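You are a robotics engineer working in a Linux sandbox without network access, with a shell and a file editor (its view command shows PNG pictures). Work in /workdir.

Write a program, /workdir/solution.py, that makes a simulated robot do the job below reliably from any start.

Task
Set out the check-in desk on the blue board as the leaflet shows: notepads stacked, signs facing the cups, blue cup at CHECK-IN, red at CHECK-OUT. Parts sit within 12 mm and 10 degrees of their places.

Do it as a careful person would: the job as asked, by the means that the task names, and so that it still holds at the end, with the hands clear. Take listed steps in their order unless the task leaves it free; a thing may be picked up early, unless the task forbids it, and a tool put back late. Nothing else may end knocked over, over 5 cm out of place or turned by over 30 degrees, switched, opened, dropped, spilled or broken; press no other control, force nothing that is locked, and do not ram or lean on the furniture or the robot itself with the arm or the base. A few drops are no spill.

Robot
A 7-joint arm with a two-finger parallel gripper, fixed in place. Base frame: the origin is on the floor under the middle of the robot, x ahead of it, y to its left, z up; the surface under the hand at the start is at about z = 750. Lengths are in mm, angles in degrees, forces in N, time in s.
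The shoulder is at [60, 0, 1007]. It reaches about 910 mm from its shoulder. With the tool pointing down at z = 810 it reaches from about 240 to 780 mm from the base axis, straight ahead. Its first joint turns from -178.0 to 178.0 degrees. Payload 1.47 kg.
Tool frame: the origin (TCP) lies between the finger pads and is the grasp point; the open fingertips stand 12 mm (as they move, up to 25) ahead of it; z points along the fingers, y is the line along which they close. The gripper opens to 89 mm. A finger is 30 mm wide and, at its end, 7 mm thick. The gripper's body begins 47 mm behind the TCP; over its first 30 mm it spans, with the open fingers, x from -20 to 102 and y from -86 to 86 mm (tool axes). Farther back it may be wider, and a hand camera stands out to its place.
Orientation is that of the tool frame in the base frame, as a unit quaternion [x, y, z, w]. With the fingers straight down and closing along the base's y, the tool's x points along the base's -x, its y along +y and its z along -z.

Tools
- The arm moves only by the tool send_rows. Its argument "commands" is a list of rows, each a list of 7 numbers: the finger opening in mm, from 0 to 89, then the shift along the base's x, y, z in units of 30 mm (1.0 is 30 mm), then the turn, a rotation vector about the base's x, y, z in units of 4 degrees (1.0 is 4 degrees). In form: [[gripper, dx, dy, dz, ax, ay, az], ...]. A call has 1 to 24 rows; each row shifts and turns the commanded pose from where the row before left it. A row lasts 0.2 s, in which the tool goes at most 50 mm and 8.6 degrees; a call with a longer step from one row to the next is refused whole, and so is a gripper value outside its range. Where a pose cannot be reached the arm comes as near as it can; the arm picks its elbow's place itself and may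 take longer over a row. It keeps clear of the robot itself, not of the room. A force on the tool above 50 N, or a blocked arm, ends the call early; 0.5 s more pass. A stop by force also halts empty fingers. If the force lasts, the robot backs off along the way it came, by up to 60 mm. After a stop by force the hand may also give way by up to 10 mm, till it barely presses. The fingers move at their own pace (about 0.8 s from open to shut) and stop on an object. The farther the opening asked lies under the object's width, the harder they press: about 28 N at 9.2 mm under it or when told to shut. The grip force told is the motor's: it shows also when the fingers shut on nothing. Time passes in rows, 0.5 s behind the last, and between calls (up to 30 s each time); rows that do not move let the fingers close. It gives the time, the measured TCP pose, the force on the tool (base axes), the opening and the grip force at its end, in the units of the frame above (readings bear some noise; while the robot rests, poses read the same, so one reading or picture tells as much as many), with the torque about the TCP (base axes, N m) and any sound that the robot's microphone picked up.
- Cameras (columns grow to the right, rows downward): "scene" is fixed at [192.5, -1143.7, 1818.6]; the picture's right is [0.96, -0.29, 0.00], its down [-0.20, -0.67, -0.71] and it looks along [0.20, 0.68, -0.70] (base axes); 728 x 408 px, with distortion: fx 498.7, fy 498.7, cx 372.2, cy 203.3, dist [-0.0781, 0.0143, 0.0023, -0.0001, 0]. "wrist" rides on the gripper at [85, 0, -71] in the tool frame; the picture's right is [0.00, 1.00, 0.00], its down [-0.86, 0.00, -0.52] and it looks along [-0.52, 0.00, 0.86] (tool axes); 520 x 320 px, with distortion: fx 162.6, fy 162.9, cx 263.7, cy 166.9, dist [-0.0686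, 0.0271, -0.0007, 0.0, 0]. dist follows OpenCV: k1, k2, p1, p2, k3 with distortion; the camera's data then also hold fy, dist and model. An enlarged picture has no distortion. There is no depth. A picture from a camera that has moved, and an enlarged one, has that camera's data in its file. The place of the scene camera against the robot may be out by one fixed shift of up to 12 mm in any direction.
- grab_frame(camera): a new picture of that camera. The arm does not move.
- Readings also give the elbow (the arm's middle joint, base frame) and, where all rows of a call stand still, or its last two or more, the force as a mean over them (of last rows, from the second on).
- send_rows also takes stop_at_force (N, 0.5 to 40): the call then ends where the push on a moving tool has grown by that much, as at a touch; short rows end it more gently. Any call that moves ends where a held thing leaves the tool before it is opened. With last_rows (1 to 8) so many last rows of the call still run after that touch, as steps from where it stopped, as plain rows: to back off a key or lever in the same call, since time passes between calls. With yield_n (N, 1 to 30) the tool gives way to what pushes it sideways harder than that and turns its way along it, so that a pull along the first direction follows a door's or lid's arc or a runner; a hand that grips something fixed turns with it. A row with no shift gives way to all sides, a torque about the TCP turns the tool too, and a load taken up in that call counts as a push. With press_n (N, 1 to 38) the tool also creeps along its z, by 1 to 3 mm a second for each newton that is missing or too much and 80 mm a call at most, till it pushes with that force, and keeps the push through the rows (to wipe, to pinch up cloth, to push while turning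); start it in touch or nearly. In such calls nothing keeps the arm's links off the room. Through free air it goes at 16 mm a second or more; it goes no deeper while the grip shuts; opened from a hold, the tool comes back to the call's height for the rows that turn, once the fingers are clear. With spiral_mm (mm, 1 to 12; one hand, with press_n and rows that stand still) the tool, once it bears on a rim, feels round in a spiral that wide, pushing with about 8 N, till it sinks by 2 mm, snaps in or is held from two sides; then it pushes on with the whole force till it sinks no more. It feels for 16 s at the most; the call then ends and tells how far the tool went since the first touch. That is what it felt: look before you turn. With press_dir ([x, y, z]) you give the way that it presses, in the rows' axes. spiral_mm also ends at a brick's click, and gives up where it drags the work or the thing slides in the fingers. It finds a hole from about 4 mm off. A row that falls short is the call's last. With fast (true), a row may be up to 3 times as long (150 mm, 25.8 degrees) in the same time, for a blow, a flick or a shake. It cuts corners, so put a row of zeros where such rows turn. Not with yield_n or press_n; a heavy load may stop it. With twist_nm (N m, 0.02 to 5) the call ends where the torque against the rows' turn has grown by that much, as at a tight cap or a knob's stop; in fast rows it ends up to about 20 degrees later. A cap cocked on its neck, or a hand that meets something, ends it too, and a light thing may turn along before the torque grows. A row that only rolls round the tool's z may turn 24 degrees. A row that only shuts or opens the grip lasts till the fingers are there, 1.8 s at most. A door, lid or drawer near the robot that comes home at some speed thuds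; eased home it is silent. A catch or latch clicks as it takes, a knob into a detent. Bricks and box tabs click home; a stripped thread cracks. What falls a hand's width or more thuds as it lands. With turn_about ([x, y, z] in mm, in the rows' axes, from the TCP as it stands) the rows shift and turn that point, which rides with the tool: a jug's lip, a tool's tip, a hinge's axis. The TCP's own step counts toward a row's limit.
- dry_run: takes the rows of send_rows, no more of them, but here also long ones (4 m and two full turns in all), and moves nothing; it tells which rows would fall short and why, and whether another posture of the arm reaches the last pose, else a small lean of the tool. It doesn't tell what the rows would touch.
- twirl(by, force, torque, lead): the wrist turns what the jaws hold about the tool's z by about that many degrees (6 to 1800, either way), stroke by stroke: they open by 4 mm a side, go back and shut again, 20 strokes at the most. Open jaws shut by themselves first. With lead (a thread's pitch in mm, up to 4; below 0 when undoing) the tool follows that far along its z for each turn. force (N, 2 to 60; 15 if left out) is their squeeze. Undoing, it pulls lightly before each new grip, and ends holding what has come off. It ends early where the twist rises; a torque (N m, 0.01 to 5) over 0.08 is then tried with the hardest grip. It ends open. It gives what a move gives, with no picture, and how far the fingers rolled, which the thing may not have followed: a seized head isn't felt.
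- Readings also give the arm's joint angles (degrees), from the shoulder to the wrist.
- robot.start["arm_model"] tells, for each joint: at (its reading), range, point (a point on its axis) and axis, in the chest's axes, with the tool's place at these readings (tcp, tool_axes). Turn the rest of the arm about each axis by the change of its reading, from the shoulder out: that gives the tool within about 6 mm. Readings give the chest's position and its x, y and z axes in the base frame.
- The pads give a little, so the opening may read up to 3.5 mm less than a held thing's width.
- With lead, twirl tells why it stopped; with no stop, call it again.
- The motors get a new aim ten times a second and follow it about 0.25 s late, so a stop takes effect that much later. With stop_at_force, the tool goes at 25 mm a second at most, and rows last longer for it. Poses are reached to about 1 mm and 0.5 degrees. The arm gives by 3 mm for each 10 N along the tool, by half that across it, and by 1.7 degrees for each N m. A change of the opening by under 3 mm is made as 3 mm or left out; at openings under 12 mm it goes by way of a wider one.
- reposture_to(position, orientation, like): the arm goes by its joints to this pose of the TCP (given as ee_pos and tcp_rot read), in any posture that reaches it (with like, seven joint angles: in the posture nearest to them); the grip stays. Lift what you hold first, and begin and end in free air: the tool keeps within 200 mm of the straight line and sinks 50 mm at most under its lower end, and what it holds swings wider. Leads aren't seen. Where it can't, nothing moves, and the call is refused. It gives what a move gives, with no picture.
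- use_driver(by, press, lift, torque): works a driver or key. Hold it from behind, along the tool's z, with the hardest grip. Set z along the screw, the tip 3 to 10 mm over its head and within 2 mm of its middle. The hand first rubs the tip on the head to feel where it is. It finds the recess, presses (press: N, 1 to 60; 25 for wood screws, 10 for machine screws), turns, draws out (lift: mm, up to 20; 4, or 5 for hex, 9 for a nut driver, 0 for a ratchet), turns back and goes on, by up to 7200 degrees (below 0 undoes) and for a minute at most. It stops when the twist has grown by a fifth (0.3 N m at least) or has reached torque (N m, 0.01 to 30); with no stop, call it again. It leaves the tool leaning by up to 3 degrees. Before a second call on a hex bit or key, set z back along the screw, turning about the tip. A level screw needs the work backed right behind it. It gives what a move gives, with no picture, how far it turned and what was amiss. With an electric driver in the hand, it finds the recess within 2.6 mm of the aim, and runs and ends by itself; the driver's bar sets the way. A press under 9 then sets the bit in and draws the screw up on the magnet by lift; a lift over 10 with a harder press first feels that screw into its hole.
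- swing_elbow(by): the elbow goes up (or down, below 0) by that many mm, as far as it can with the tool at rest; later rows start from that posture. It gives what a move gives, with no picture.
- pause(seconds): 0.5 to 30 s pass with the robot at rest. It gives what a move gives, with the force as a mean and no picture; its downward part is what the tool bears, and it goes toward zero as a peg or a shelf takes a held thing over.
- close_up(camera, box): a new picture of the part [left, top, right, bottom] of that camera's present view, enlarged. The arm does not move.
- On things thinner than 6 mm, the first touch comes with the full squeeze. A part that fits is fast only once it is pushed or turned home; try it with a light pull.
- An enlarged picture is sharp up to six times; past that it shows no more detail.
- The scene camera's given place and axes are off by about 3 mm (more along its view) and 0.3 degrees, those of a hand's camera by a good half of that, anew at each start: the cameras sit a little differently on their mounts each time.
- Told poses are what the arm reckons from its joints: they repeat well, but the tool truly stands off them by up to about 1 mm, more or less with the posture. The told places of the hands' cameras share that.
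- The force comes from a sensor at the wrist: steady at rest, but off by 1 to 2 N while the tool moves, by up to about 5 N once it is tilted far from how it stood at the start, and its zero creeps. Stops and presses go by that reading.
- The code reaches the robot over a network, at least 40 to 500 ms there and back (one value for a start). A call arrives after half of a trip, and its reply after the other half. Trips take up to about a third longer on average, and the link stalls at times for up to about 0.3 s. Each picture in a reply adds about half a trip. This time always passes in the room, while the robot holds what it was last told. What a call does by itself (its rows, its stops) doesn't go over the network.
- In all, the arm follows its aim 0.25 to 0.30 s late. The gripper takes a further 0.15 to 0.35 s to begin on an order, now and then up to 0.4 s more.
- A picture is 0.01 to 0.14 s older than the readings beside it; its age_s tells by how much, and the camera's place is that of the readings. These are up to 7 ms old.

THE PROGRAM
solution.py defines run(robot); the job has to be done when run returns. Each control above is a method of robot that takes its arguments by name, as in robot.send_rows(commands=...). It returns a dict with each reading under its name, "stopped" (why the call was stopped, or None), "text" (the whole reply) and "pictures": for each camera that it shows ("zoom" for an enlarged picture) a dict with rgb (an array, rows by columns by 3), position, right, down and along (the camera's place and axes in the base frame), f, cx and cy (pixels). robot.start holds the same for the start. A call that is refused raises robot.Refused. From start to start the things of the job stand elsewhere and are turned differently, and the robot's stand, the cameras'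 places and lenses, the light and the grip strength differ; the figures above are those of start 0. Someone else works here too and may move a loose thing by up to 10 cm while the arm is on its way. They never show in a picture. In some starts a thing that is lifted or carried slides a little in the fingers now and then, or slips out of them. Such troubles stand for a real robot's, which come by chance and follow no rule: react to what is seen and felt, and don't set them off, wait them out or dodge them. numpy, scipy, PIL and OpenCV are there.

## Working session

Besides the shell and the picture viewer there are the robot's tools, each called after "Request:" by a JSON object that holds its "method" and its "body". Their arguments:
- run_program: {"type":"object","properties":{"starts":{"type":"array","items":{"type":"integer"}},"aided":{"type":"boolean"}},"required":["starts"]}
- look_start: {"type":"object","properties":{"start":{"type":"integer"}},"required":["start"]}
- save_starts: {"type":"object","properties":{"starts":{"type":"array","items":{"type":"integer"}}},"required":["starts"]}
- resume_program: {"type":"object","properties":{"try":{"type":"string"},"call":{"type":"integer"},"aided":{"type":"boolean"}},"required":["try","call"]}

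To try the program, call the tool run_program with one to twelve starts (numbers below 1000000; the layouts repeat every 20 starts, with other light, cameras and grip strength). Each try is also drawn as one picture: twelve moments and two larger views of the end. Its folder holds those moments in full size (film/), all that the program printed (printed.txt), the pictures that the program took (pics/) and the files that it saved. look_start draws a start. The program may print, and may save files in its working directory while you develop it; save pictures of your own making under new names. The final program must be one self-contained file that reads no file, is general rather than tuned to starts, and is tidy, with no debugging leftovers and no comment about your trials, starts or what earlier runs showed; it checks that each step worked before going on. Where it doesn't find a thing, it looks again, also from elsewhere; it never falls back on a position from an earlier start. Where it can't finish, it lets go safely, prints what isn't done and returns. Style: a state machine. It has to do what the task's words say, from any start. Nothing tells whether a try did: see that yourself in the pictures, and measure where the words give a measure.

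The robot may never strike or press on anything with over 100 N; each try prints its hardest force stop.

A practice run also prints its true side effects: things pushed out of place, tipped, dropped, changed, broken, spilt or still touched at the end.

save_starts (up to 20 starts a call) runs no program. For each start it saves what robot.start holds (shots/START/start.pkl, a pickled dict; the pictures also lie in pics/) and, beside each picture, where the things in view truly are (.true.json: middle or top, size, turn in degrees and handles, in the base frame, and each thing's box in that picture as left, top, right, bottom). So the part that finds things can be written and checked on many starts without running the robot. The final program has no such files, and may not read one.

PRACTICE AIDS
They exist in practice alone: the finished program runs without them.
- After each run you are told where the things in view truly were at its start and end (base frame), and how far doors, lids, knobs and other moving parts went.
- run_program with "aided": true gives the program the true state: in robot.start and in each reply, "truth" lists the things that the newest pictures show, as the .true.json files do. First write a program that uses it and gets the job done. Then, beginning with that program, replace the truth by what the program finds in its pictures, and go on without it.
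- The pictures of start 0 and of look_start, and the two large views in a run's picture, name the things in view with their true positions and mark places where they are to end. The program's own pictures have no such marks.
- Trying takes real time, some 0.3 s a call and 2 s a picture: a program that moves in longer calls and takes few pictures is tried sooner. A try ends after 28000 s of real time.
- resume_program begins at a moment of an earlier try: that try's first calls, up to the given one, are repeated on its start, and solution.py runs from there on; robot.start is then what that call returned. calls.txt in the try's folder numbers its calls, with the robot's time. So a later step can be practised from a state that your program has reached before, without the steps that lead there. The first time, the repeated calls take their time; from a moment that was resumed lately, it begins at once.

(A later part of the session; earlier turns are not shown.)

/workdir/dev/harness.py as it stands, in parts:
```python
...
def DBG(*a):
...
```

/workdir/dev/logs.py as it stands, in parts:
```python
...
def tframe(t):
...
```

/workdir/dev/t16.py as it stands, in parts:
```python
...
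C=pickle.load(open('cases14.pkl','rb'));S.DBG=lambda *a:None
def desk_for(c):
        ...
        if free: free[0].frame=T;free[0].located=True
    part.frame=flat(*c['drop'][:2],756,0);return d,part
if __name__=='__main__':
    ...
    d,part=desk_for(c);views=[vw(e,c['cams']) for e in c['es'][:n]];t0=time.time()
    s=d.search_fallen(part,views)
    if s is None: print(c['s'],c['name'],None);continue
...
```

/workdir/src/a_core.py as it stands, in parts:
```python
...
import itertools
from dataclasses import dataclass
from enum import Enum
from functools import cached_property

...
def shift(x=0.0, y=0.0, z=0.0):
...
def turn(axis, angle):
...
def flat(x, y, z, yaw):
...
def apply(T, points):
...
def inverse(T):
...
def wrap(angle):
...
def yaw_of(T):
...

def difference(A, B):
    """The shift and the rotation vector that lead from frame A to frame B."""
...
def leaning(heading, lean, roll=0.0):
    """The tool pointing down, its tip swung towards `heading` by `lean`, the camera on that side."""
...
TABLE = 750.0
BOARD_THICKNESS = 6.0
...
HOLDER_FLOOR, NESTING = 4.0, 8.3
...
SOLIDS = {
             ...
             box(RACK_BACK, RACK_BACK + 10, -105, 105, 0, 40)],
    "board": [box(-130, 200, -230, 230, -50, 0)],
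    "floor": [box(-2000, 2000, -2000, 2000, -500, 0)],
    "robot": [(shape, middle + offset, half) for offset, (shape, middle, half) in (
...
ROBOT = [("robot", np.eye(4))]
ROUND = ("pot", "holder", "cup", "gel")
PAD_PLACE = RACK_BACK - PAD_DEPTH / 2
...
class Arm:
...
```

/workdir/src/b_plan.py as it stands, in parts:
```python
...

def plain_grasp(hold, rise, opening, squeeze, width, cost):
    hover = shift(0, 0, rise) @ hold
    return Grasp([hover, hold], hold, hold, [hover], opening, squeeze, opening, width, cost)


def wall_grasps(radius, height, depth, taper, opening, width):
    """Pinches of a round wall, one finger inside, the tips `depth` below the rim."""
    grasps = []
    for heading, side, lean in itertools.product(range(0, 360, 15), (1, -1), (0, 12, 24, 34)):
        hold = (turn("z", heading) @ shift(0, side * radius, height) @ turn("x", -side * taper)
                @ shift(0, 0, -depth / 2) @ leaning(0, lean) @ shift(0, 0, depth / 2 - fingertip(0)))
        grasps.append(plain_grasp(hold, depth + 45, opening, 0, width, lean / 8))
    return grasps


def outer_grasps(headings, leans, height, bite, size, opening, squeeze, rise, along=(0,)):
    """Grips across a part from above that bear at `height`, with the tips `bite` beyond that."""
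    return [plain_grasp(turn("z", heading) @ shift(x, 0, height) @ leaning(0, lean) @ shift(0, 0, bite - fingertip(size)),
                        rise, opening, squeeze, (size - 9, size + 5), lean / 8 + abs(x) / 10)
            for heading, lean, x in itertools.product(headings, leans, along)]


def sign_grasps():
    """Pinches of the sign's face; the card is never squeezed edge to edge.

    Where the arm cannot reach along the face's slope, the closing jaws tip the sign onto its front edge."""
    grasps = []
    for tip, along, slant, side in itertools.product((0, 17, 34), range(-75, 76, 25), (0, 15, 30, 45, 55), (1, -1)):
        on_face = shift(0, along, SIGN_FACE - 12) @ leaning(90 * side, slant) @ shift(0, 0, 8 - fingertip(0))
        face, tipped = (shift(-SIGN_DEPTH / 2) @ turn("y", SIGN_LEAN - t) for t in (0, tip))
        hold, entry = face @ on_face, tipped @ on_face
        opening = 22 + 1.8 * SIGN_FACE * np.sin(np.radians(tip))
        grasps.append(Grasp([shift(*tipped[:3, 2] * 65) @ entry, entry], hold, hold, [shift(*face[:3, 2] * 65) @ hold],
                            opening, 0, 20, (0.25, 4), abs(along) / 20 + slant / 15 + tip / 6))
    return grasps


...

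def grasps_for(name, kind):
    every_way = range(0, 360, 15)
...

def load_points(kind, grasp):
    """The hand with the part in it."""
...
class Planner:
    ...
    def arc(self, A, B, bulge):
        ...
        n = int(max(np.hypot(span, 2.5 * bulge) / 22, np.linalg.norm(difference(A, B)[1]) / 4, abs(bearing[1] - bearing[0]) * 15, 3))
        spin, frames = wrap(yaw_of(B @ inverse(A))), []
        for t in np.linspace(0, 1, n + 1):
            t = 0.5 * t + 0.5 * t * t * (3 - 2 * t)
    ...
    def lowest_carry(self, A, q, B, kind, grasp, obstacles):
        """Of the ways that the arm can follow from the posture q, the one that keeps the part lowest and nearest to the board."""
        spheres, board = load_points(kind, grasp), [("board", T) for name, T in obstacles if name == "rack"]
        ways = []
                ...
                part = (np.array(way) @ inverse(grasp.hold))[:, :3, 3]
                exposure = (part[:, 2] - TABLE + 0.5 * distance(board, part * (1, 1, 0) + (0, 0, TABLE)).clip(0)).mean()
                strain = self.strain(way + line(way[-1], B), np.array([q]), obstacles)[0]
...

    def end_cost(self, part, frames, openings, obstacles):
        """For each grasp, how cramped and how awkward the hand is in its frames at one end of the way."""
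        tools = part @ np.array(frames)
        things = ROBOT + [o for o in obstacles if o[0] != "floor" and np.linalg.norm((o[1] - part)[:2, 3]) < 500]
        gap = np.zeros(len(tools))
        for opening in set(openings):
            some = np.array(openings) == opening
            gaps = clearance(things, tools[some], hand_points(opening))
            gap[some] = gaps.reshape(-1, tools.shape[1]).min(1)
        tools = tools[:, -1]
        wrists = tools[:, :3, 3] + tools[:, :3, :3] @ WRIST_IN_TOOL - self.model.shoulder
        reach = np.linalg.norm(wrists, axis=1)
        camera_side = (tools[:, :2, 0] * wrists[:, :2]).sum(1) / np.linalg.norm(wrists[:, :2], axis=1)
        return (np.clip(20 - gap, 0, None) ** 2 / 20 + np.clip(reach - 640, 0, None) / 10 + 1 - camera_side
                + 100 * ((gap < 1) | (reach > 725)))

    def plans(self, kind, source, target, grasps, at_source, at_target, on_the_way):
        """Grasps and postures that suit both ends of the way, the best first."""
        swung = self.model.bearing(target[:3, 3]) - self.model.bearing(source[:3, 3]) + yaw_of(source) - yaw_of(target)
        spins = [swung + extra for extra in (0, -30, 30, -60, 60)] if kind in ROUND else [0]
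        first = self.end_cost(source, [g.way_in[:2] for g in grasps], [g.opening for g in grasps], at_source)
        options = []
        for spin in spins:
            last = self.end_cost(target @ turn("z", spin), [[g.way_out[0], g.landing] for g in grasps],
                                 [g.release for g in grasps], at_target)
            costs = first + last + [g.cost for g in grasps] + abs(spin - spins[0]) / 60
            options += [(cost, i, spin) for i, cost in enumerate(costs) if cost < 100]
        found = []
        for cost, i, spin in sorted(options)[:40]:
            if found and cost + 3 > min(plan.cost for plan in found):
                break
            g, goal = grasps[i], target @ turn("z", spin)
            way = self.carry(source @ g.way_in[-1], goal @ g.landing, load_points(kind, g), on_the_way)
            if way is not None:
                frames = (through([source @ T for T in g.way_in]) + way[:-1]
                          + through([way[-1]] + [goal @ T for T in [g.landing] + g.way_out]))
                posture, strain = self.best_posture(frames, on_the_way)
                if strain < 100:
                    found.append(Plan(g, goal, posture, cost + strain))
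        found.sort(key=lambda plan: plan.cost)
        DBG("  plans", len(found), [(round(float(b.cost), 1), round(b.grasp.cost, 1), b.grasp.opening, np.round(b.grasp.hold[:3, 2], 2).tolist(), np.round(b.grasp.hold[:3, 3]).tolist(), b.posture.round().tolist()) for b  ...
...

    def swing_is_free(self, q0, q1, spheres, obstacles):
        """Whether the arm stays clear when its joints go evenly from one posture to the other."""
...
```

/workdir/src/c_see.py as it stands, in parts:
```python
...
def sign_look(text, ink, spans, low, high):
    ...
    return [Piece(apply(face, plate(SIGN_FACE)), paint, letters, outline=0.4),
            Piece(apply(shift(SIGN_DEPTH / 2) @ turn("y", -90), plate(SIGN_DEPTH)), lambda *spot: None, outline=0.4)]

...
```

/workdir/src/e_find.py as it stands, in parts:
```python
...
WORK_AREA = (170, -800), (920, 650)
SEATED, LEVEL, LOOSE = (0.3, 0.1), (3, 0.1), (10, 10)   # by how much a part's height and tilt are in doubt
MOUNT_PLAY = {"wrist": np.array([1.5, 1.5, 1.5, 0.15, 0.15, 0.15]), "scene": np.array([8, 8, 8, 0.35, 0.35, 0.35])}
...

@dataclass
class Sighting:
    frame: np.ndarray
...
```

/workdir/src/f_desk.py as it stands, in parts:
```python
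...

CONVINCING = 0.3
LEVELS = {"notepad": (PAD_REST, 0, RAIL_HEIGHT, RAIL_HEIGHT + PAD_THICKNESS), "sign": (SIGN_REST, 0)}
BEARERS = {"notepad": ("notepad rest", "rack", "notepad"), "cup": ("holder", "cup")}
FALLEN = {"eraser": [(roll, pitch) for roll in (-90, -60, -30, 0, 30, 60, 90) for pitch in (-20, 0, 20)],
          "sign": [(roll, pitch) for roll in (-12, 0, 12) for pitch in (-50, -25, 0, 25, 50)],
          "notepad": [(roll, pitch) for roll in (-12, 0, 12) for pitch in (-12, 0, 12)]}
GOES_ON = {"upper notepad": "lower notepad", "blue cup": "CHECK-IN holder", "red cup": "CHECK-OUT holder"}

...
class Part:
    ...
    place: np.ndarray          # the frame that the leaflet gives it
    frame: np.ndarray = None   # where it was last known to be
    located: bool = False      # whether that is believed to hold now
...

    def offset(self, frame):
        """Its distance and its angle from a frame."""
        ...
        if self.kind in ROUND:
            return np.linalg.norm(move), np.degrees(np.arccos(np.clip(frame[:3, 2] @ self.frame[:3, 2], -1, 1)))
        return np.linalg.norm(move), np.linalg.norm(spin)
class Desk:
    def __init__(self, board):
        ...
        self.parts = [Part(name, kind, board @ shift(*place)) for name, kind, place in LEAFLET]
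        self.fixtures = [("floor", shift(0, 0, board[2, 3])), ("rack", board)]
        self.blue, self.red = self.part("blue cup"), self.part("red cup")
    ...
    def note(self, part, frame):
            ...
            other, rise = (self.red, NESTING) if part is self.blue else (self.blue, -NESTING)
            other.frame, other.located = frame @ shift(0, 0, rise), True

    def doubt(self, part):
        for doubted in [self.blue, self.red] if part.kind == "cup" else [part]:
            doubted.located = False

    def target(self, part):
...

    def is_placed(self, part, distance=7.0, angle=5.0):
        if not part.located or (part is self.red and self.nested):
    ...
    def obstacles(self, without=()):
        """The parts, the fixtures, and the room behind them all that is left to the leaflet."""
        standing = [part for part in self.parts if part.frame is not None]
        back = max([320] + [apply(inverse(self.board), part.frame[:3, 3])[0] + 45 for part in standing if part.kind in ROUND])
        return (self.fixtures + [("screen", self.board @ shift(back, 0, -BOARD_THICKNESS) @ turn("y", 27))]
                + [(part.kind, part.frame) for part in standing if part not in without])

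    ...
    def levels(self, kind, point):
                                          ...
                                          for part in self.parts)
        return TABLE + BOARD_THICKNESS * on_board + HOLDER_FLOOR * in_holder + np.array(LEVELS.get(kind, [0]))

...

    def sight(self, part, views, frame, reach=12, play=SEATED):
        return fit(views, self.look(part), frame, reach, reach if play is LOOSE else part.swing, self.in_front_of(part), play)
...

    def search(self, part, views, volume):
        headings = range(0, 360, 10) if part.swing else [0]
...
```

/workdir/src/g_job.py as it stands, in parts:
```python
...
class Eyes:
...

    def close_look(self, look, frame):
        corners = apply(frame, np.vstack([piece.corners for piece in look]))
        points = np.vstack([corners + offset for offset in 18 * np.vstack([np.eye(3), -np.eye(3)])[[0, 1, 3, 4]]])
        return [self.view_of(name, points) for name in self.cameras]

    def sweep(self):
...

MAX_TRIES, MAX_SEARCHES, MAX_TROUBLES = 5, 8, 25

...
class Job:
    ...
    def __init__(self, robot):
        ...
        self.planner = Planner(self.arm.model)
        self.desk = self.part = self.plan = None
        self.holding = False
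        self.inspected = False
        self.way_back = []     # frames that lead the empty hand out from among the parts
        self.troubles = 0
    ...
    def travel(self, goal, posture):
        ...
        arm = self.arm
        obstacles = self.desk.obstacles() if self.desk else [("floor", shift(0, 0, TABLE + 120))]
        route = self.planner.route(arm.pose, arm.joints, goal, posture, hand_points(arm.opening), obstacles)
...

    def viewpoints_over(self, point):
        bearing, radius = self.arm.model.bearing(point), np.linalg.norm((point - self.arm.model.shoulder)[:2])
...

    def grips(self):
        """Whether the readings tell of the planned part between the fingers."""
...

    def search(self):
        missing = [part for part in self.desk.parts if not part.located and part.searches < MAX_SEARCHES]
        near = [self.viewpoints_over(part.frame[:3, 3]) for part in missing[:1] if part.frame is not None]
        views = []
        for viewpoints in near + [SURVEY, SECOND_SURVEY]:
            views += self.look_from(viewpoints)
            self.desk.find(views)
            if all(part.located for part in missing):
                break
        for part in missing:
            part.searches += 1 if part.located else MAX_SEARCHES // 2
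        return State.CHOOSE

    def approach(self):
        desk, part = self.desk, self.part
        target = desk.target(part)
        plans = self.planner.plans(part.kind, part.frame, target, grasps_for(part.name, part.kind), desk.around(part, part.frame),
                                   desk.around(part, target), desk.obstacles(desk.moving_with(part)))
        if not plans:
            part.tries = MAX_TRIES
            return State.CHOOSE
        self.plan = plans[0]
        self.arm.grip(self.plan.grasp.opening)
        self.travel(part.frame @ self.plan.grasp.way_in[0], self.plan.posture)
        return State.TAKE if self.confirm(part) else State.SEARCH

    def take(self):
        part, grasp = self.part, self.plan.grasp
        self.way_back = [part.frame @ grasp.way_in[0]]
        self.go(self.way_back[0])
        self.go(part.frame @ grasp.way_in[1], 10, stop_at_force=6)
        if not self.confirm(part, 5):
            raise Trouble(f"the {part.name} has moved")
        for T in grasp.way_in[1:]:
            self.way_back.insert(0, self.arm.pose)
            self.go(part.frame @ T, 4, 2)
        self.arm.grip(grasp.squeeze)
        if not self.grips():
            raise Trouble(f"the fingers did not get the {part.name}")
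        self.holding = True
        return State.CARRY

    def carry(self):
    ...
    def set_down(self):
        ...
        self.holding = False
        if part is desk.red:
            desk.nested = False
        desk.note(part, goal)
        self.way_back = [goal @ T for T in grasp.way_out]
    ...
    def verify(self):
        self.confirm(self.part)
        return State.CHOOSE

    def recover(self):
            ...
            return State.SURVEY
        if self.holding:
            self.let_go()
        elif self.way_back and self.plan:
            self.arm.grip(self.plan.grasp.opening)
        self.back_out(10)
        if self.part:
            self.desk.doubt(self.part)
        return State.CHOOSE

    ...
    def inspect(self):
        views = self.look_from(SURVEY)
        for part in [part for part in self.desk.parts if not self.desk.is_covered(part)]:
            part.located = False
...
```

View /workdir/dev/m.png

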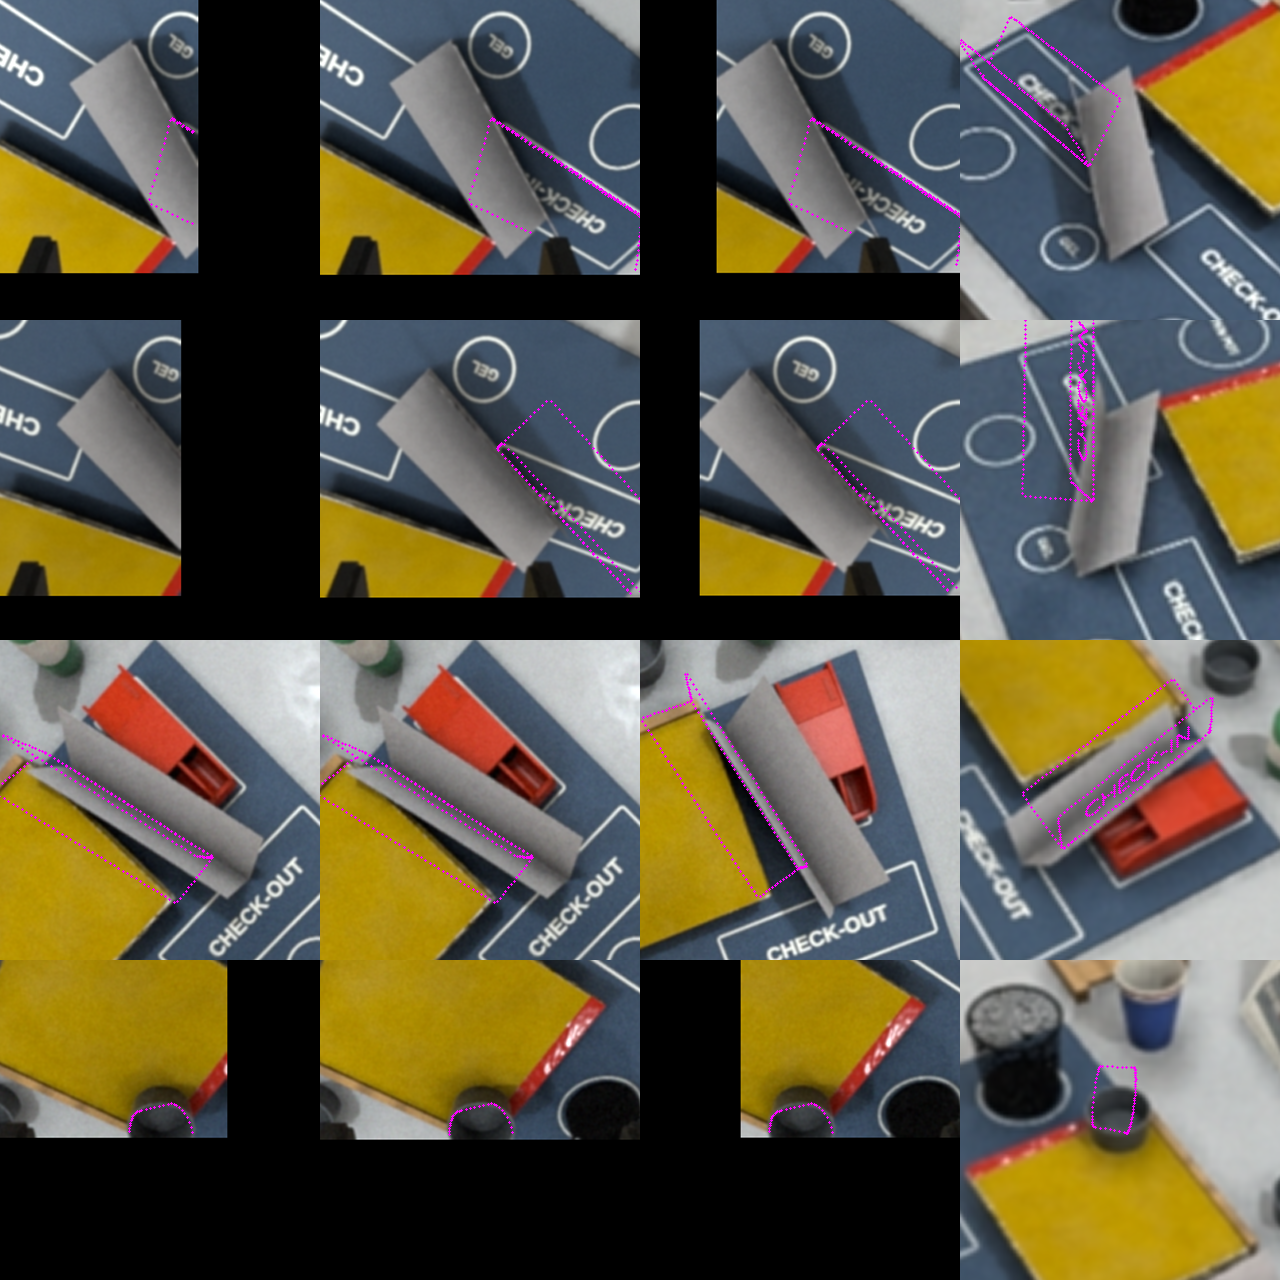

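```bash
cd /workdir; mkdir -p old && cp -r src old/src_0900; python3 - <<'EOF'
def edit(p,*pairs):
    s=open(p).read()
    for a,b in pairs:
        if isinstance(a,tuple):
            i=s.index(a[0]);j=s.index(a[1],i) if a[1] else len(s);s=s[:i]+b+s[j:]
        else:
            assert s.count(a)==1,(p,a,s.count(a));s=s.replace(a,b)
    open(p,'w').write(s)
open('dev/ed.py','w').write('''def edit(p,*pairs):
    p='/workdir/'+p;s=open(p).read()
    for a,b in pairs:
        if isinstance(a,tuple):
            i=s.index(a[0]);j=s.index(a[1],i) if a[1] else len(s);s=s[:i]+b+s[j:]
        else:
            assert s.count(a)==1,(p,a,s.count(a));s=s.replace(a,b)
    open(p,'w').write(s)
''')
edit('src/a_core.py',
 ('''    "board": [box(-130, 200, -230, 230, -50, 0)],
    "floor": [box(-2000, 2000, -2000, 2000, -500, 0)],''','''    "board": [box(-200, 200, -270, 270, -200, 0)],
    "table": [box(-2000, 2000, -2000, 2000, -500, 0)],'''),
 ('''ROUND = ("pot"''','''GROUND = ("table", "board")
ROUND = ("pot"'''),
 ('''def difference(A, B):''','''def tilt_of(T):
    return np.degrees(np.arccos(np.clip(T[2, 2], -1, 1)))


def difference(A, B):'''))
edit('src/c_see.py',
 ('''plate(SIGN_DEPTH)), lambda *spot: None,''','''plate(SIGN_DEPTH)), lambda x, *spot: "white" if x > 0 else None,
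                 '''))
edit('src/b_plan.py',
 (('def plain_grasp','def sign_grasps'),'''def plain_grasp(hold, rise, opening, squeeze, width, cost):
    """The hand comes and goes straight over the part; a steep one comes along its fingers, as the part may be lying."""
    above = shift(0, 0, rise) @ hold
    hover = hold @ shift(0, 0, -rise) if hold[2, 2] > -0.75 else above
    return Grasp([hover, hold], hold, hold, [above], opening, squeeze, opening, width, cost)


def wall_grasps(leans, radius, height, depth, taper, opening, width):
    """Pinches of a round wall, one finger inside, the tips `depth` below the rim."""
    grasps = []
    for heading, side, (lean, roll) in itertools.product(EVERY_WAY, (1, -1), leans):
        hold = (turn("z", heading) @ shift(0, side * radius, height) @ turn("x", -side * taper)
                @ shift(0, 0, -depth / 2) @ leaning(0, lean, roll) @ shift(0, 0, depth / 2 - fingertip(0)))
        grasps.append(plain_grasp(hold, depth + 45, opening, 0, width, lean / 8))
    return grasps


def outer_grasps(leans, height, bite, size, opening, squeeze, rise, headings=EVERY_WAY, along=(0,)):
    """Grips across a part that bear at `height`, with the tips `bite` beyond that."""
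    return [plain_grasp(turn("z", heading) @ shift(x, 0, height) @ leaning(0, lean, roll) @ shift(0, 0, bite - fingertip(size)),
                        rise, opening, squeeze, (size - 9, size + 5), lean / 8 + abs(x) / 10)
            for heading, (lean, roll), x in itertools.product(headings, leans, along)]


def tipping_grasps():
    """Grips for an eraser on its side. It is set on an edge, tilted so far that it drops onto its felt."""
    grasps = []
    for side, heading, lean in itertools.product((1, -1), (0, 180), (0, 15, 30)):
        hold = shift(0, side * 19, 19) @ turn("x", -side * 90) @ leaning(heading, lean) @ shift(0, 0, 8 - fingertip(38))
        landing = shift(0, -side * 26) @ turn("x", side * 40) @ shift(0, side * 26) @ hold
        grasps.append(Grasp([hold @ shift(0, 0, -60), hold], hold, landing, [landing @ shift(0, 0, -50)],
                            58, 26, 48, (28, 43), 10 + lean / 8))
    return grasps


'''),
 ('''@dataclass
class Grasp:''','''EVERY_WAY = range(0, 360, 15)


@dataclass
class Grasp:'''),
 (('def grasps_for','def load_points'),'''def grasps_for(name, kind, fallen):
    def leans(*angles):
        return list(itertools.product(angles, (0, 180) if fallen else (0,)))

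    steep = leans(45, 60, 75, 90) if fallen else []
    if kind == "pot":
        return wall_grasps(leans(0, 12, 24, 34), 44, 100, 30, 3.5, 26, (0.25, 10)) + wall_grasps(steep[:2], 44, 100, 22, 3.5, 22, (0.25, 12))
    if kind == "eraser":
        return outer_grasps(leans(0, 12, 24), 22, 10, 52, 72, 40, 70, (0, 180), (-10, 0, 10)) + tipping_grasps() * fallen
    if kind == "notepad":
        return notepad_grasps(OVERHANG[name])
    if kind == "sign":
        return sign_grasps()
    if kind == "holder":
        return outer_grasps(leans(0, 12, 24, 34) + steep, 22, 9, 60, 76, 50, 60)
    if kind == "gel":
        return outer_grasps(leans(0, 12, 24, 34), 62, 10, 42, 62, 30, 85) + outer_grasps(steep, 58, 6, 42, 62, 30, 70)
    if name == "red cup" and not fallen:
        return outer_grasps(leans(0), 78.5, 4.5, 68, 80, 62, 45)
    return outer_grasps(leans(0, 12, 24), 80, 16, 68, 84, 62, 65) + outer_grasps(steep, 58, 8, 63, 84, 56, 70)


'''),
 ('''        spin, frames = wrap(yaw_of(B @ inverse(A))), []
''','''        spin, frames = wrap(2 * np.degrees(np.arctan2(*Rotation.from_matrix(B[:3, :3] @ A[:3, :3].T).as_quat()[2:]))), []
'''),
 ('''[("board", T) for name, T in obstacles if name == "rack"]''','''[o for o in obstacles if o[0] == "board"]'''),
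 ('''0.5 * distance(board, part * (1, 1, 0) + (0, 0, TABLE)).clip(0)).mean()''','''0.5 * (distance(board, part * (1, 1, 0) + (0, 0, TABLE - 90)) + 60).clip(0)).mean()'''),
 (('    def end_cost','    def swing_is_free'),'''    def end_cost(self, part, frames, openings, obstacles):
        """For each grasp, how cramped and how awkward the hand is in its frames at one end of the way."""
        tools = part @ np.array(frames)
        things = ROBOT + [o for o in obstacles if o[0] not in GROUND and np.linalg.norm((o[1] - part)[:2, 3]) < 500]
        gap, height = np.zeros((2, len(tools)))
        for opening in set(openings):
            some = np.array(openings) == opening
            gap[some], height[some] = (clearance(these, tools[some], hand_points(opening)).reshape(-1, tools.shape[1]).min(1)
                                       for these in (things, [o for o in obstacles if o[0] in GROUND]))
        tools = tools[:, -1]
        wrists = tools[:, :3, 3] + tools[:, :3, :3] @ WRIST_IN_TOOL - self.model.shoulder
        reach = np.linalg.norm(wrists, axis=1)
        camera_side = (tools[:, :2, 0] * wrists[:, :2]).sum(1) / np.linalg.norm(wrists[:, :2], axis=1)
        return (np.clip(20 - gap, 0, None) ** 2 / 20 + np.clip(reach - 640, 0, None) / 10 + 1 - camera_side
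                + 100 * ((gap < 1) | (height < LOW) | (reach > 725)))

    def goals(self, part, target):
        """The frames in which the part may end at the target, each with a cost."""
        if part.kind not in ROUND:
            return [(target, 0)]
        if part.fallen:
            return [(target @ turn("z", spin), 0) for spin in range(0, 360, 30)]
        swung = self.model.bearing(target[:3, 3]) - self.model.bearing(part.frame[:3, 3]) + yaw_of(part.frame) - yaw_of(target)
        return [(target @ turn("z", swung + extra), abs(extra) / 60) for extra in (0, -30, 30, -60, 60)]

    def plan(self, desk, part, targets):
        """The grasp and the posture that best suit both ends of the way to one of the targets, or None."""
        source, on_the_way = part.frame, desk.obstacles(desk.moving_with(part))
        grasps = grasps_for(part.name, part.kind, part.fallen)
        first = self.end_cost(source, [g.way_in[:2] for g in grasps], [g.opening for g in grasps], desk.around(part, source))
        first += [g.cost + sum(max(0, 8 - np.linalg.norm(difference(tool, source @ g.hold)[1]) / 5) for tool in part.failures())
                  for g in grasps]
        grasps, first = [g for g, cost in zip(grasps, first) if cost < 100], first[first < 100]
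        options = []
        for target in targets if grasps else ():
            at_target = desk.around(part, target)
            for goal, extra in self.goals(part, target):
                last = self.end_cost(goal, [[g.way_out[0], g.landing] for g in grasps], [g.release for g in grasps], at_target)
                options += [(cost, g, goal) for cost, g in zip(first + last + extra, grasps) if cost < 100]
        best = None
        for count, (cost, g, goal) in enumerate(sorted(options, key=lambda option: option[0])[:150]):
            if best and (cost + 3 > best.cost or count >= 40):
                break
            way = self.carry(source @ g.way_in[-1], goal @ g.landing, load_points(part.kind, g), on_the_way)
            if way is not None:
                frames = (through([source @ T for T in g.way_in]) + way[:-1]
                          + through([way[-1]] + [goal @ T for T in [g.landing] + g.way_out]))
                posture, strain = self.best_posture(frames, on_the_way)
                if strain < 100 and (best is None or cost + strain < best.cost):
                    best = Plan(g, goal, posture, cost + strain)
        DBG("  plan", len(grasps), len(options), best and (round(float(best.cost), 1), round(best.grasp.cost, 1), best.grasp.opening, np.round(best.grasp.hold[:3, 2], 2).tolist(), np.round(best.grasp.hold[:3, 3]).tolist(), best.posture.round().tolist(), best.goal[:3, 3].round().tolist()))
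        return best

'''),
 ('EVERY_WAY = range(0, 360, 15)\n','EVERY_WAY = range(0, 360, 15)\nLOW = 1\n'))
edit('src/f_desk.py',
 ('CONVINCING = 0.3\n','CONVINCING, SURE = 0.3, 0.45\n'),
 (('    frame: np.ndarray = None ','    def offset'),'''    origin: np.ndarray = None  # where it was first found
    frame: np.ndarray = None   # where it was last known to be
    located: bool = False      # whether that is believed to hold now
    searches: int = 0
    tries: int = 0
    failed: tuple = ()         # its frame and the tool's in each try that went wrong

    @property
    def fallen(self):
        return self.frame is not None and bool(tilt_of(self.frame) > 3)

    def failures(self):
        """The tool's frames in the tries that failed with the part where it is now."""
        return [tool for frame, tool in self.failed if self.offset(frame)[0] < 6]

'''),
 ('''np.degrees(np.arccos(np.clip(frame[:3, 2] @ self.frame[:3, 2], -1, 1)))''','''tilt_of(inverse(frame) @ self.frame)'''),
 ('''[("floor", shift(0, 0, board[2, 3])), ("rack", board)]''','''[("table", shift(0, 0, TABLE)), ("board", board), ("rack", board)]'''),
 ('''            other.frame, other.located = frame @ shift(0, 0, rise), True
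''','''            other.frame, other.located = frame @ shift(0, 0, rise), True
        if part.origin is None:
            part.origin = frame
            if part.kind + " rest" in SOLIDS:
                self.fixtures.append((part.kind + " rest", frame))
'''),
 ('''    def is_placed(self''','''    def spare_spots(self, part):
        """A few frames, far from other things, at which a part can be stood up."""
        spots = [other.origin[:3, 3] for other in self.parts if other.origin is not None and other.origin[2, 3] < TABLE + 3]
        spots += list(apply(self.board, list(itertools.product((-120, -50, 20), range(-200, 201, 100), [0]))))
        things = [o for o in self.obstacles(self.moving_with(part)) if o[0] not in GROUND]
        frames = [flat(*spot, yaw) for spot in spots for yaw in ([0] if part.kind in ROUND else range(0, 360, 45))]
        gaps = clearance(things, frames, hull_points(part.kind))
        return [frames[i] for i in np.argsort(-gaps)[:6 if part.kind in ROUND else 40] if gaps[i] > 20]

    def is_placed(self'''),
 ('''        standing = [part for part in self.parts if part.frame is not None]
        back = max([320] + [apply(inverse(self.board), part.frame[:3, 3])[0] + 45 for part in standing if part.kind in ROUND])
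''','''        back = max([320] + [apply(inverse(self.board), part.origin[:3, 3])[0] + 45 for part in self.parts
                            if part.kind in ROUND and part.origin is not None])
'''),
 ('''for part in standing if part not in without])''','''for part in self.parts if part.frame is not None and part not in without])'''),
 ('''        return TABLE + BOARD_THICKNESS * on_board + HOLDER_FLOOR * in_holder + np.array(LEVELS.get(kind, [0]))''',
  '''        pads = [part.frame[2, 3] + PAD_THICKNESS for part in self.parts if part.kind == "notepad" != kind and part.located
                and (np.abs(apply(inverse(part.frame), point)[:2]) < (PAD_DEPTH / 2, PAD_WIDTH / 2)).all()]
        ground = max(pads, default=TABLE + BOARD_THICKNESS * on_board + HOLDER_FLOOR * in_holder)
        return ground + np.array(LEVELS.get(kind, [0]))'''),
 (('    def sight(self',None),'''    def sight(self, part, views, frame, reach=12, play=None):
        tilted = tilt_of(frame) > 3
        swing = reach if play is LOOSE else 7 if tilted or part.kind not in ROUND else 0
        return fit(views, self.look(part), frame, reach, swing, self.in_front_of(part), play or (PROPPED if tilted else SEATED))

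    def pin_down(self, part, views, guess):
        """The best sighting near a rough guess, standing level on what is there."""
        rough = self.sight(part, views, guess, play=LEVEL).frame
        levels = self.levels(part.kind, rough[:3, 3])
        best = self.sight(part, views, flat(*rough[:2, 3], levels[np.abs(levels - rough[2, 3]).argmin()], yaw_of(rough)), 8)
        if part.kind == "sign" and best.score > CONVINCING / 3:
            along = [self.sight(part, views, best.frame @ shift(0, y)) for y in (-40, -20, 20, 40)]
            best = max([best] + along, key=lambda sighting: sighting.score)
        return best

    def guesses(self, part, volume, poses, count):
        places = itertools.islice(volume.places(self.look(part), poses), 300)
        return list(itertools.islice((T for T in places if self.is_vacant(part, T)), count))

    def search_standing(self, part, views, volume):
        """Sightings of a part that stands anywhere on the desk."""
        headings = [0] if part.kind in ROUND else range(0, 360, 10)
        poses = [flat(0, 0, TABLE + 2 + level, yaw) for level in LEVELS.get(part.kind, [0])[:2] for yaw in headings]
        return [self.pin_down(part, views, T) for T in self.guesses(part, volume, poses, 5)]

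    def search_fallen(self, part, views):
        """Sightings of a part that lies in any way, and on anything, near where it was last."""
        look, poses = self.look(part), []
        corners = np.vstack([piece.corners for piece in look])
        for heading, (roll, pitch) in itertools.product(range(0, 360, 15), TILTS.get(part.kind, TILTS["round"])):
            T = turn("z", heading) @ turn("x", roll) @ turn("y", pitch) @ shift(*-middle_of(look))
            if pitch or heading == 0 or part.kind not in ROUND:
                poses += [shift(0, 0, TABLE + level - apply(T, corners)[:, 2].min()) @ T for level in (3, 22, 41)]
        frames = self.guesses(part, ColourVolume(views, part.frame[:2, 3] - 220, part.frame[:2, 3] + 220), poses, 30)
        for reach, kept, slides in ((16, 8, (0,)), (12, 3, SLIDES.get(part.kind, (0,))), (10, 3, (0,)), (6, 1, (0,))):
            sightings = [self.sight(part, views, T, reach, LOOSE) for T in frames]
            sightings = sorted((s for s in sightings if self.is_vacant(part, s.frame)), key=lambda s: -s.score)[:kept]
            DBG("  fallen", part.name, [(round(s.edges, 2), round(s.colours, 2), round(tilt_of(s.frame))) for s in sightings])
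            frames = [s.frame @ shift(*slide * np.array([part.kind != "sign", part.kind == "sign"])) for s in sightings for slide in slides]
        level = [self.pin_down(part, views, flat(*s.frame[:3, 3], yaw_of(s.frame))) for s in sightings if tilt_of(s.frame) < 10]
        return level + [replace(s, edges=0.9 * s.edges) for s in sightings]

    def locate(self, part, searches, needed):
        """Tries one search after another till one is sure, and notes the best sighting if it scores as needed."""
        found = []
        for search in searches:
            for nested in (True, False) if part is self.blue and not self.red.located else (self.nested and part.kind != "cup",):
                self.nested = nested
                found += [(s, nested) for s in search(part) if self.is_vacant(part, s.frame)]
            if any(s.score > SURE for s, _ in found):
                break
        best, self.nested = max(found, key=lambda pair: pair[0].score, default=(None, self.nested))
        DBG("  found?", part.name, len(searches), best and (best.frame[:3, 3].round(1), round(yaw_of(best.frame), 1), round(best.edges, 2), round(best.colours, 2), round(best.coverage, 1), round(tilt_of(best.frame)), self.nested))
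        if best and best.score > needed:
            self.note(part, best.frame)

    def find(self, views):
        """Looks for the parts that are not located: where they were, then standing anywhere, then fallen."""
        volume = cache(lambda: ColourVolume(views, *WORK_AREA))
        searches = [lambda part: [] if part.frame is None else [self.sight(part, views, part.frame)],
                    lambda part: self.search_standing(part, views, volume()),
                    lambda part: [] if part.frame is None else self.search_fallen(part, views)]
        if not self.red.located:
            self.doubt(self.blue)
        for count, needed in ((1, SURE), (3, CONVINCING)):
            for part in self.parts:
                if not part.located:
                    self.locate(part, searches[:count], needed)
'''),
 (('FALLEN = ','GOES_ON ='),'''TILTS = {"round": [(0, pitch) for pitch in (0, 25, 50, 75, 95)],   # roll and pitch in which fallen parts are looked for
         "eraser": list(itertools.product(range(-90, 91, 30), (-20, 0, 20))),
         "sign": list(itertools.product((-12, 0, 12), range(-50, 51, 25))),
         "notepad": list(itertools.product((-12, 0, 12), repeat=2))}
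SLIDES = {"sign": (-50, -25, 0, 25, 50), "eraser": (-20, 0, 20)}   # along their length, where edges tell little
'''))
edit('src/e_find.py',
 ('SEATED, LEVEL, LOOSE = (0.3, 0.1), (3, 0.1), (10, 10) ','SEATED, LEVEL, PROPPED, LOOSE = (0.3, 0.1), (3, 0.1), (1.5, 1.5), (10, 10) '))
edit('src/a_core.py',('from dataclasses import dataclass\n','from dataclasses import dataclass, replace\n'),('import cached_property','import cache, cached_property'))
edit('src/g_job.py',
 ('''    def close_look(self, look, frame):
        corners = apply(frame, np.vstack([piece.corners for piece in look]))
        points = np.vstack([corners + offset for offset in 18 * np.vstack([np.eye(3), -np.eye(3)])[[0, 1, 3, 4]]])
        return [self.view_of(name, points) for name in self.cameras]
''','''    def view_round(self, name, points, margin):
        """An enlarged picture of the points and of the desk round them."""
        return self.view_of(name, np.vstack([points + offset for offset in ring(margin, 0)[:-1:9]]))

    def close_look(self, look, frame):
        return [self.view_round(name, apply(frame, np.vstack([piece.corners for piece in look])), 18) for name in self.cameras]
'''),
 ('MAX_TRIES, MAX_SEARCHES, MAX_TROUBLES = 5, 8, 25','MAX_TRIES, MAX_SEARCHES, MAX_TROUBLES = 7, 10, 30'),
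 ('[("floor", shift(0, 0, TABLE + 120))]','[("table", shift(0, 0, TABLE + 120))]'),
 (('    def viewpoints_over','    def grips'),'''    def look_round(self, point):
        """Views of a spot from above and from three sides, as far as the arm gets there."""
        self.rise(TABLE + 150)
        point, views = np.r_[point[:2], TABLE + 30], []
        for side, leans in ((-70, (35, 20)), (0, (40, 25)), (70, (35, 20)), (0, (0, 12))):
            goals = [shift(*point) @ leaning(self.arm.model.bearing(point) + side / share, lean) @ shift(-35, 0, -240)
                     for share in (1, 2) for lean in leans]
            for goal in goals:
                posture, strain = self.planner.best_posture([goal], self.desk.obstacles())
                if strain < 30 and clearance(self.desk.obstacles() + ROBOT, goal, hand_points(self.arm.opening))[0] > 30:
                    self.travel(goal, posture)
                    views.append(self.eyes.view_round("wrist", point, 210))
                    break
        return views + [self.eyes.view_round("scene", point, 250)]

    def confirm(self, part, within=15.0):
        """Looks at the part from where the hand is, and tells whether it is about where it should be.

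        Less will do where an earlier doubt about this very spot has proved groundless."""
        sighting = self.desk.sight(part, self.eyes.close_look(self.desk.look(part), part.frame), part.frame, 10)
        DBG("  confirm", part.name, sighting.frame, round(sighting.edges, 2), round(sighting.colours, 2), round(sighting.coverage, 2), np.round(part.offset(sighting.frame), 1))
        if sighting.score < CONVINCING / np.sqrt(1 + len(part.failures())) or part.offset(sighting.frame)[0] > within:
            return False
        self.desk.note(part, sighting.frame)
        return True

'''),
 (('    def search(self','    def take'),'''    def search(self):
        """Looks round the spot where a part went missing, and at its neighbours; then over the whole desk."""
        desk, views = self.desk, []
        missing = [part for part in desk.parts if not part.located and part.searches < MAX_SEARCHES]
        for part in missing:
            part.searches += 1
        lost = self.part if self.part in missing else missing[0]
        if lost.frame is not None:
            views += self.look_round(lost.frame[:3, 3])
            neighbours = [part for part in desk.parts if part.located and not desk.is_covered(part)
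                          and np.linalg.norm((part.frame - lost.frame)[:2, 3]) < 170]
            for part in neighbours:
                part.located = False
            missing += neighbours
            desk.find(views)
        for viewpoints in (SURVEY, SECOND_SURVEY):
            if not all(part.located for part in missing):
                views += self.look_from(viewpoints)
                desk.find(views)
        for part in missing:
            part.searches += 0 if part.located else MAX_SEARCHES // 2
        return State.CHOOSE

    def approach(self):
        desk, part = self.desk, self.part
        self.plan = self.planner.plan(desk, part, [desk.target(part)])
        if self.plan is None and part.fallen:
            self.plan = self.planner.plan(desk, part, desk.spare_spots(part))
        if self.plan is None:
            part.tries += MAX_TRIES // 3
            raise Trouble(f"there is no way to take the {part.name}")
        self.arm.grip(self.plan.grasp.opening)
        self.travel(part.frame @ self.plan.grasp.way_in[0], self.plan.posture)
        if not self.confirm(part):
            raise Trouble(f"the {part.name} has moved")
        return State.TAKE

'''),
 ('''        self.confirm(self.part)
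        return State.CHOOSE''','''        self.plan = None
        if not self.confirm(self.part):
            self.desk.doubt(self.part)
        return State.CHOOSE'''),
 ('''        if self.holding:
            self.let_go()
        elif self.way_back and self.plan:
            self.arm.grip(self.plan.grasp.opening)
        self.back_out(10)
        if self.part:
            self.desk.doubt(self.part)
        return State.CHOOSE''','''        if self.plan:
            self.part.failed += ((self.part.frame, self.part.frame @ self.plan.grasp.hold),)
        if self.holding:
            self.let_go()
        elif self.way_back and self.plan:
            self.arm.grip(self.plan.grasp.opening)
        self.plan = None
        if self.part:
            self.desk.doubt(self.part)
        self.back_out(10)
        return State.CHOOSE'''),
 ('views = self.look_from(SURVEY)\n        for part in [','self.part = None\n        views = self.look_from(SURVEY[::-1])\n        for part in ['))
EOF
cat dev/t12.py
```

```text
from lib import *
import json
S.DBG=lambda *a:None
BY={0:-100,1:-50,2:-50,3:-50,5:-100,11:0,12:-200,14:0,15:-50,18:0,19:0}
from harn import TNAME
def desk_of(d):
    L=log(d);B=true_board(L);desk=Desk(B);T={}
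    for e in L[:20]:
        for t in e['truth']:
            if t['name'] in LOOKOF: T[t['name'],round(t['centre'][1],-1)]=t
    for p in desk.parts:
        k=[k for k in T if k[0]==TNAME[p.name]][0];p.frame=tframe(T.pop(k));p.located=True
        if p.kind+' rest' in SOLIDS: desk.fixtures.append((p.kind+' rest',p.frame))
    desk.nested=True;return desk
if __name__=='__main__':
  P=Planner(KIN);ims=[]
  for d in RUNS[int(sys.argv[1])::2][:int(sys.argv[2])]:
    desk=desk_of(d);row=[];im=np.full((450,500,3),255,np.uint8);px=lambda p:(int(200-p[1]/2.7),int(400-p[0]/2.2))
    cv2.polylines(im,[np.array([px(p) for p in apply(desk.board,oblong(-200,200,-270,270,0))])],0,(0,0,0))
    for i,p in enumerate(desk.parts):
        t0=time.time();tg=desk.target(p)
        pl=P.plans(p.kind,p.frame,tg,grasps_for(p.name,p.kind),desk.around(p,p.frame),desk.around(p,tg),desk.obstacles(desk.moving_with(p)))
        if pl:
            g=pl[0].grasp;q=KIN.follow(through([p.frame@T for T in g.way_in]),pl[0].posture[None])[0][-1,0];way=P.lowest_carry(p.frame@g.way_in[-1],q,pl[0].goal@g.landing,p.kind,g,desk.obstacles(desk.moving_with(p)));F=[T@inverse(g.hold) for T in way];z=[apply(T,hull_points(p.kind)[:,:3])[:,2].min()-756 for T in F]
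            row.append(f'{p.kind} c{pl[0].cost:.0f} h{np.mean(z):.0f}/{max(z):.0f} t{time.time()-t0:.0f}')
            for T,h in zip(F,z): cv2.circle(im,px(T[:3,3]),int(1+h/25),[int(c) for c in np.random.default_rng(i).integers(0,220,3)],1)
        else: row.append(p.name+' NONE')
        if p is desk.red: desk.nested=False
        desk.note(p,tg)
    print(d,' | '.join(row));ims.append(im)
  mont(ims,3,gamma=1,out=f'm{sys.argv[1]}.png')
```

```bash
cd /workdir/dev; python3 - <<'EOF'
from ed import edit
edit('src/f_desk.py',
 ('SLIDES = {"sign": (-50, -25, 0, 25, 50), "eraser": (-20, 0, 20)}   # along their length, where edges tell little',
  'SLIDES = {"sign": [(0, y) for y in (-50, -25, 25, 50)], "eraser": [(-20, 0), (20, 0)]}   # lengthwise, where edges tell little'),
 ('for reach, kept, slides in ((16, 8, (0,)), (12, 3, SLIDES.get(part.kind, (0,))), (10, 3, (0,)), (6, 1, (0,))):',
  'for reach, kept, slides in ((16, 8, []), (12, 3, SLIDES.get(part.kind, [])), (10, 3, []), (6, 1, [])):'),
 ('''[s.frame @ shift(*slide * np.array([part.kind != "sign", part.kind == "sign"])) for s in sightings for slide in slides]''',
  '''[s.frame @ shift(*slide) for s in sightings for slide in [(0, 0)] + slides]'''),
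 ('''        if not self.red.located:
            self.doubt(self.blue)''','''        if not (self.red.located and self.blue.located):
            self.doubt(self.blue)'''))
edit('src/g_job.py',
 ('''        if part is desk.red:
            desk.nested = False
        desk.note(part, goal)''','''        desk.note(part, goal)'''),
 ('''        self.holding = True
''','''        self.holding = True
        self.desk.nested &= part is not self.desk.red
'''))
edit('dev/t12.py',
 ('''p.frame=tframe(T.pop(k));p.located=True
        if p.kind+' rest' in SOLIDS: desk.fixtures.append((p.kind+' rest',p.frame))''','''desk.note(p,tframe(T.pop(k)))'''),
 ('''pl=P.plans(p.kind,p.frame,tg,grasps_for(p.name,p.kind),desk.around(p,p.frame),desk.around(p,tg),desk.obstacles(desk.moving_with(p)))''','''pl=P.plan(desk,p,[tg]);pl=pl and [pl]'''),
 ('''h{np.mean(z):.0f}/{max(z):.0f} t{time.time()-t0:.0f}')''','''h{np.mean(z):.0f}/{max(z):.0f} g{low(desk,p.frame,g.way_in[:2],g.opening):.0f}/{low(desk,pl[0].goal,[g.way_out[0],g.landing],g.release):.0f}')'''),
 ("if __name__","low=lambda desk,T,F,o:clearance([x for x in desk.fixtures if x[0] in GROUND],T@np.array(F),hand_points(o)).min()\nS.LOW=-50\nif __name__"))
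edit('dev/t16.py',("s=d.search_fallen(part,views)","s=max(d.search_fallen(part,views),key=lambda s:s.score,default=None)"),
 ("    part.frame=flat(","    if c['name']=='CHECK-OUT holder' and c['s']==63: d.note(d.part('CHECK-IN holder'),flat(395,50,765,0))\n    part.frame=flat("))
EOF
grep -n "\.swing\b" ../src/*.py; export OMP_NUM_THREADS=1; (python3 t12.py 0 4 & python3 t12.py 1 4; wait); (python3 t16.py 26 0 & python3 t16.py 26 1; wait)
```

```text
010_start1 pot c0 h36/54 g69/69 | eraser c1 h70/122 g16/16 | notepad c8 h101/124 g8/4 | notepad c5 h58/64 g9/9 | sign c14 h64/119 g56/15 | sign c10 h81/126 g40/15 | holder c6 h58/70 g14/14 | holder c4 h59/70 g17/17 | cup c4 h55/70 g66/70 | cup c0 h78/108 g90/82 | gel c3 h54/70 g53/55
010_start19 pot c0 h35/50 g69/69 | eraser c0 h68/122 g16/16 | notepad c7 h103/124 g9/3 | notepad c8 h55/68 g9/9 | sign c9 h49/63 g40/15 | sign c12 h81/126 g40/15 | holder c3 h58/70 g14/14 | holder c1 h58/70 g17/17 | cup c4 h55/74 g66/70 | cup c0 h77/108 g90/82 | gel c17 h45/66 g52/52
011_start3 pot c0 h36/50 g69/69 | eraser c1 h81/122 g16/16 | notepad c8 h103/124 g8/4 | notepad c5 h59/64 g9/9 | sign c10 h49/63 g40/15 | sign c11 h82/126 g40/15 | holder c1 h59/70 g17/17 | holder c2 h58/70 g14/14 | cup c4 h56/70 g66/70 | cup c0 h78/108 g90/82 | gel c9 h52/70 g52/52
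011_start4 pot c0 h36/50 g65/69 | eraser c1 h70/122 g16/16 | notepad c8 h100/124 g8/4 | notepad c4 h55/64 g9/9 | sign c19 h53/90 g56/15 | sign c9 h85/126 g40/15 | holder c3 h58/70 g17/17 | holder c5 h57/70 g14/14 | cup c4 h57/70 g66/70 | cup c0 h78/108 g90/82 | gel c6 h53/70 g52/52
010_start12 pot c2 h36/50 g63/66 | eraser c1 h67/122 g16/16 | notepad c14 h82/116 g9/3 | notepad c2 h58/64 g9/9 | sign c32 h60/110 g55/15 | sign c5 h82/126 g43/17 | holder c5 h58/70 g17/17 | holder c6 h58/70 g11/11 | cup c6 h58/74 g66/70 | cup c0 h78/108 g90/82 | gel c8 h51/70 g48/48
010_start2 pot c0 h36/50 g69/69 | eraser c1 h68/122 g16/16 | notepad c8 h100/124 g8/4 | notepad c5 h55/64 g9/9 | sign c13 h65/122 g40/15 | sign c9 h87/133 g40/15 | holder c1 h58/70 g17/17 | holder c2 h59/70 g14/14 | cup c4 h56/70 g66/70 | cup c0 h78/108 g90/82 | gel c6 h47/66 g52/52
011_start32 pot c2 h36/50 g63/66 | eraser c1 h67/122 g16/16 | notepad c14 h82/116 g9/3 | notepad c2 h58/64 g9/9 | sign c32 h60/110 g55/15 | sign c5 h82/126 g43/17 | holder c5 h58/70 g17/17 | holder c6 h58/70 g11/11 | cup c6 h58/74 g66/70 | cup c0 h78/108 g90/82 | gel c8 h51/70 g48/48
011_start5 pot c0 h36/50 g63/69 | eraser c0 h64/122 g16/16 | notepad c9 h97/124 g8/4 | notepad c4 h59/64 g9/9 | sign c14 h58/110 g40/15 | sign c9 h92/133 g40/15 | holder c1 h58/70 g17/17 | holder c2 h58/70 g14/14 | cup c4 h55/70 g66/70 | cup c0 h78/108 g90/82 | gel c6 h53/70 g49/49
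62 CHECK-IN holder 0.63 0.85 cov 6.3 err [ 1.  -0.9  0.5] tilt 86 86 5s
62 hand gel 0.48 0.87 cov 9.7 err [ 1.  -0.   6.2] tilt 3 0 9s
62 CHECK-OUT sign 0.29 0.84 cov 10.6 err [  2.6  11.4 -12.8] tilt 5 111 17s
63 CHECK-IN holder 0.48 0.97 cov 7.0 err [-1.   0.9 -1.8] tilt 20 20 3s
62 red cup 0.63 0.99 cov 8.9 err [ 0.3 -0.6  0.9] tilt 82 83 9s
65 pen pot 0.48 1.00 cov 11.2 err [0.3 0.1 0.5] tilt 32 32 12s
66 blue cup 0.61 0.99 cov 7.0 err [-0.1 -0.2 -1. ] tilt 46 47 10s
63 CHECK-IN sign 0.29 0.63 cov 10.0 err [-10.6  41.3 -10.1] tilt 50 33 13s
63 CHECK-OUT holder 0.53 0.75 cov 10.8 err [-1.7  0.8  1.9] tilt 86 86 6s
69 CHECK-IN sign 0.45 0.87 cov 11.6 err [-2.1 -0.7  1.6] tilt 51 51 16s
65 CHECK-IN sign 0.33 0.58 cov 10.7 err [  4.4  88.5 -48.6] tilt 49 33 14s
69 blue cup 0.52 0.98 cov 10.1 err [-0.8 -1.2 -0.6] tilt 80 83 10s
66 hand gel 0.47 0.78 cov 5.7 err [-0.9 -0.1  0.6] tilt 90 90 7s
69 CHECK-IN holder 0.56 0.66 cov 12.5 err [-2.  -0.9  0.8] tilt 0 0 7s
```

```bash
cd /workdir/dev; sed -i 's/^LOW = 1$//; s/height < LOW/height < 1/' ../src/b_plan.py; python3 - <<'EOF'
from ed import edit
edit('src/b_plan.py',('EVERY_WAY = range(0, 360, 15)\n\n\n\n','EVERY_WAY = range(0, 360, 15)\n\n\n'))
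EOF
cat > t18.py <<'EOF'
from t16 import *
for i in (4,8,11):
    c=C[i];d,part=desk_for(c);views=[vw(e,c['cams']) for e in c['es'][:26]];t=c['t']
    G=flat(*t['centre'],t['yaw']+90)@turn('y',-t['tilt'])
    s=d.sight(part,views,G,8,LOOSE);print(c['s'],s.edges,s.colours,s.frame[:3,3],tilt_of(s.frame))
    vol=ColourVolume(views,part.frame[:2,3]-220,part.frame[:2,3]+220);look=d.look(part)
    spots,normals,colours=(np.concatenate([getattr(p,k) for p in look]) for k in('spots','normals','colours'))
    T=s.frame.copy();ij=((T[:2,3]-vol.low[:2])/5).round().astype(int);T[:2,3]=0
    nz=(normals@T[:3,:3].T)[:,2]
    for col in set(colours):
        m=(colours==col)&(nz>-.3);print(' ',col,m.sum(),vol.mean(col,apply(T,spots[m])[:30])[tuple(ij)],vol.mean(col,apply(T,spots[m])[::8])[tuple(ij)],vol.mean(col,apply(T,spots[m])[:30]).max())
EOF
python3 t18.py
```

```text
63 0.45349900401695575 0.4826169270838 [391.21318457  -5.78696601 777.98714451] 38.8055001756781
  white 696 0.16250612 0.36282486 0.9680315
  dark ink 70 0.1622834 0.17743939 0.47465095
65 0.4206110417053863 0.4091122650167375 [390.70198675 -63.35129286 775.00936865] 32.99700560634107
  white 696 0.49547595 0.59996736 0.9524248
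  dark ink 70 0.17724317 0.19344059 0.4392777
69 0.50052810349332 0.8723207476335374 [ 522.95490729 -266.06297764  783.24179191] 50.90319901109182
  white 696 0.7099964 0.73668855 0.9840176
  dark ink 70 0.16588354 0.15909004 0.5067739
```

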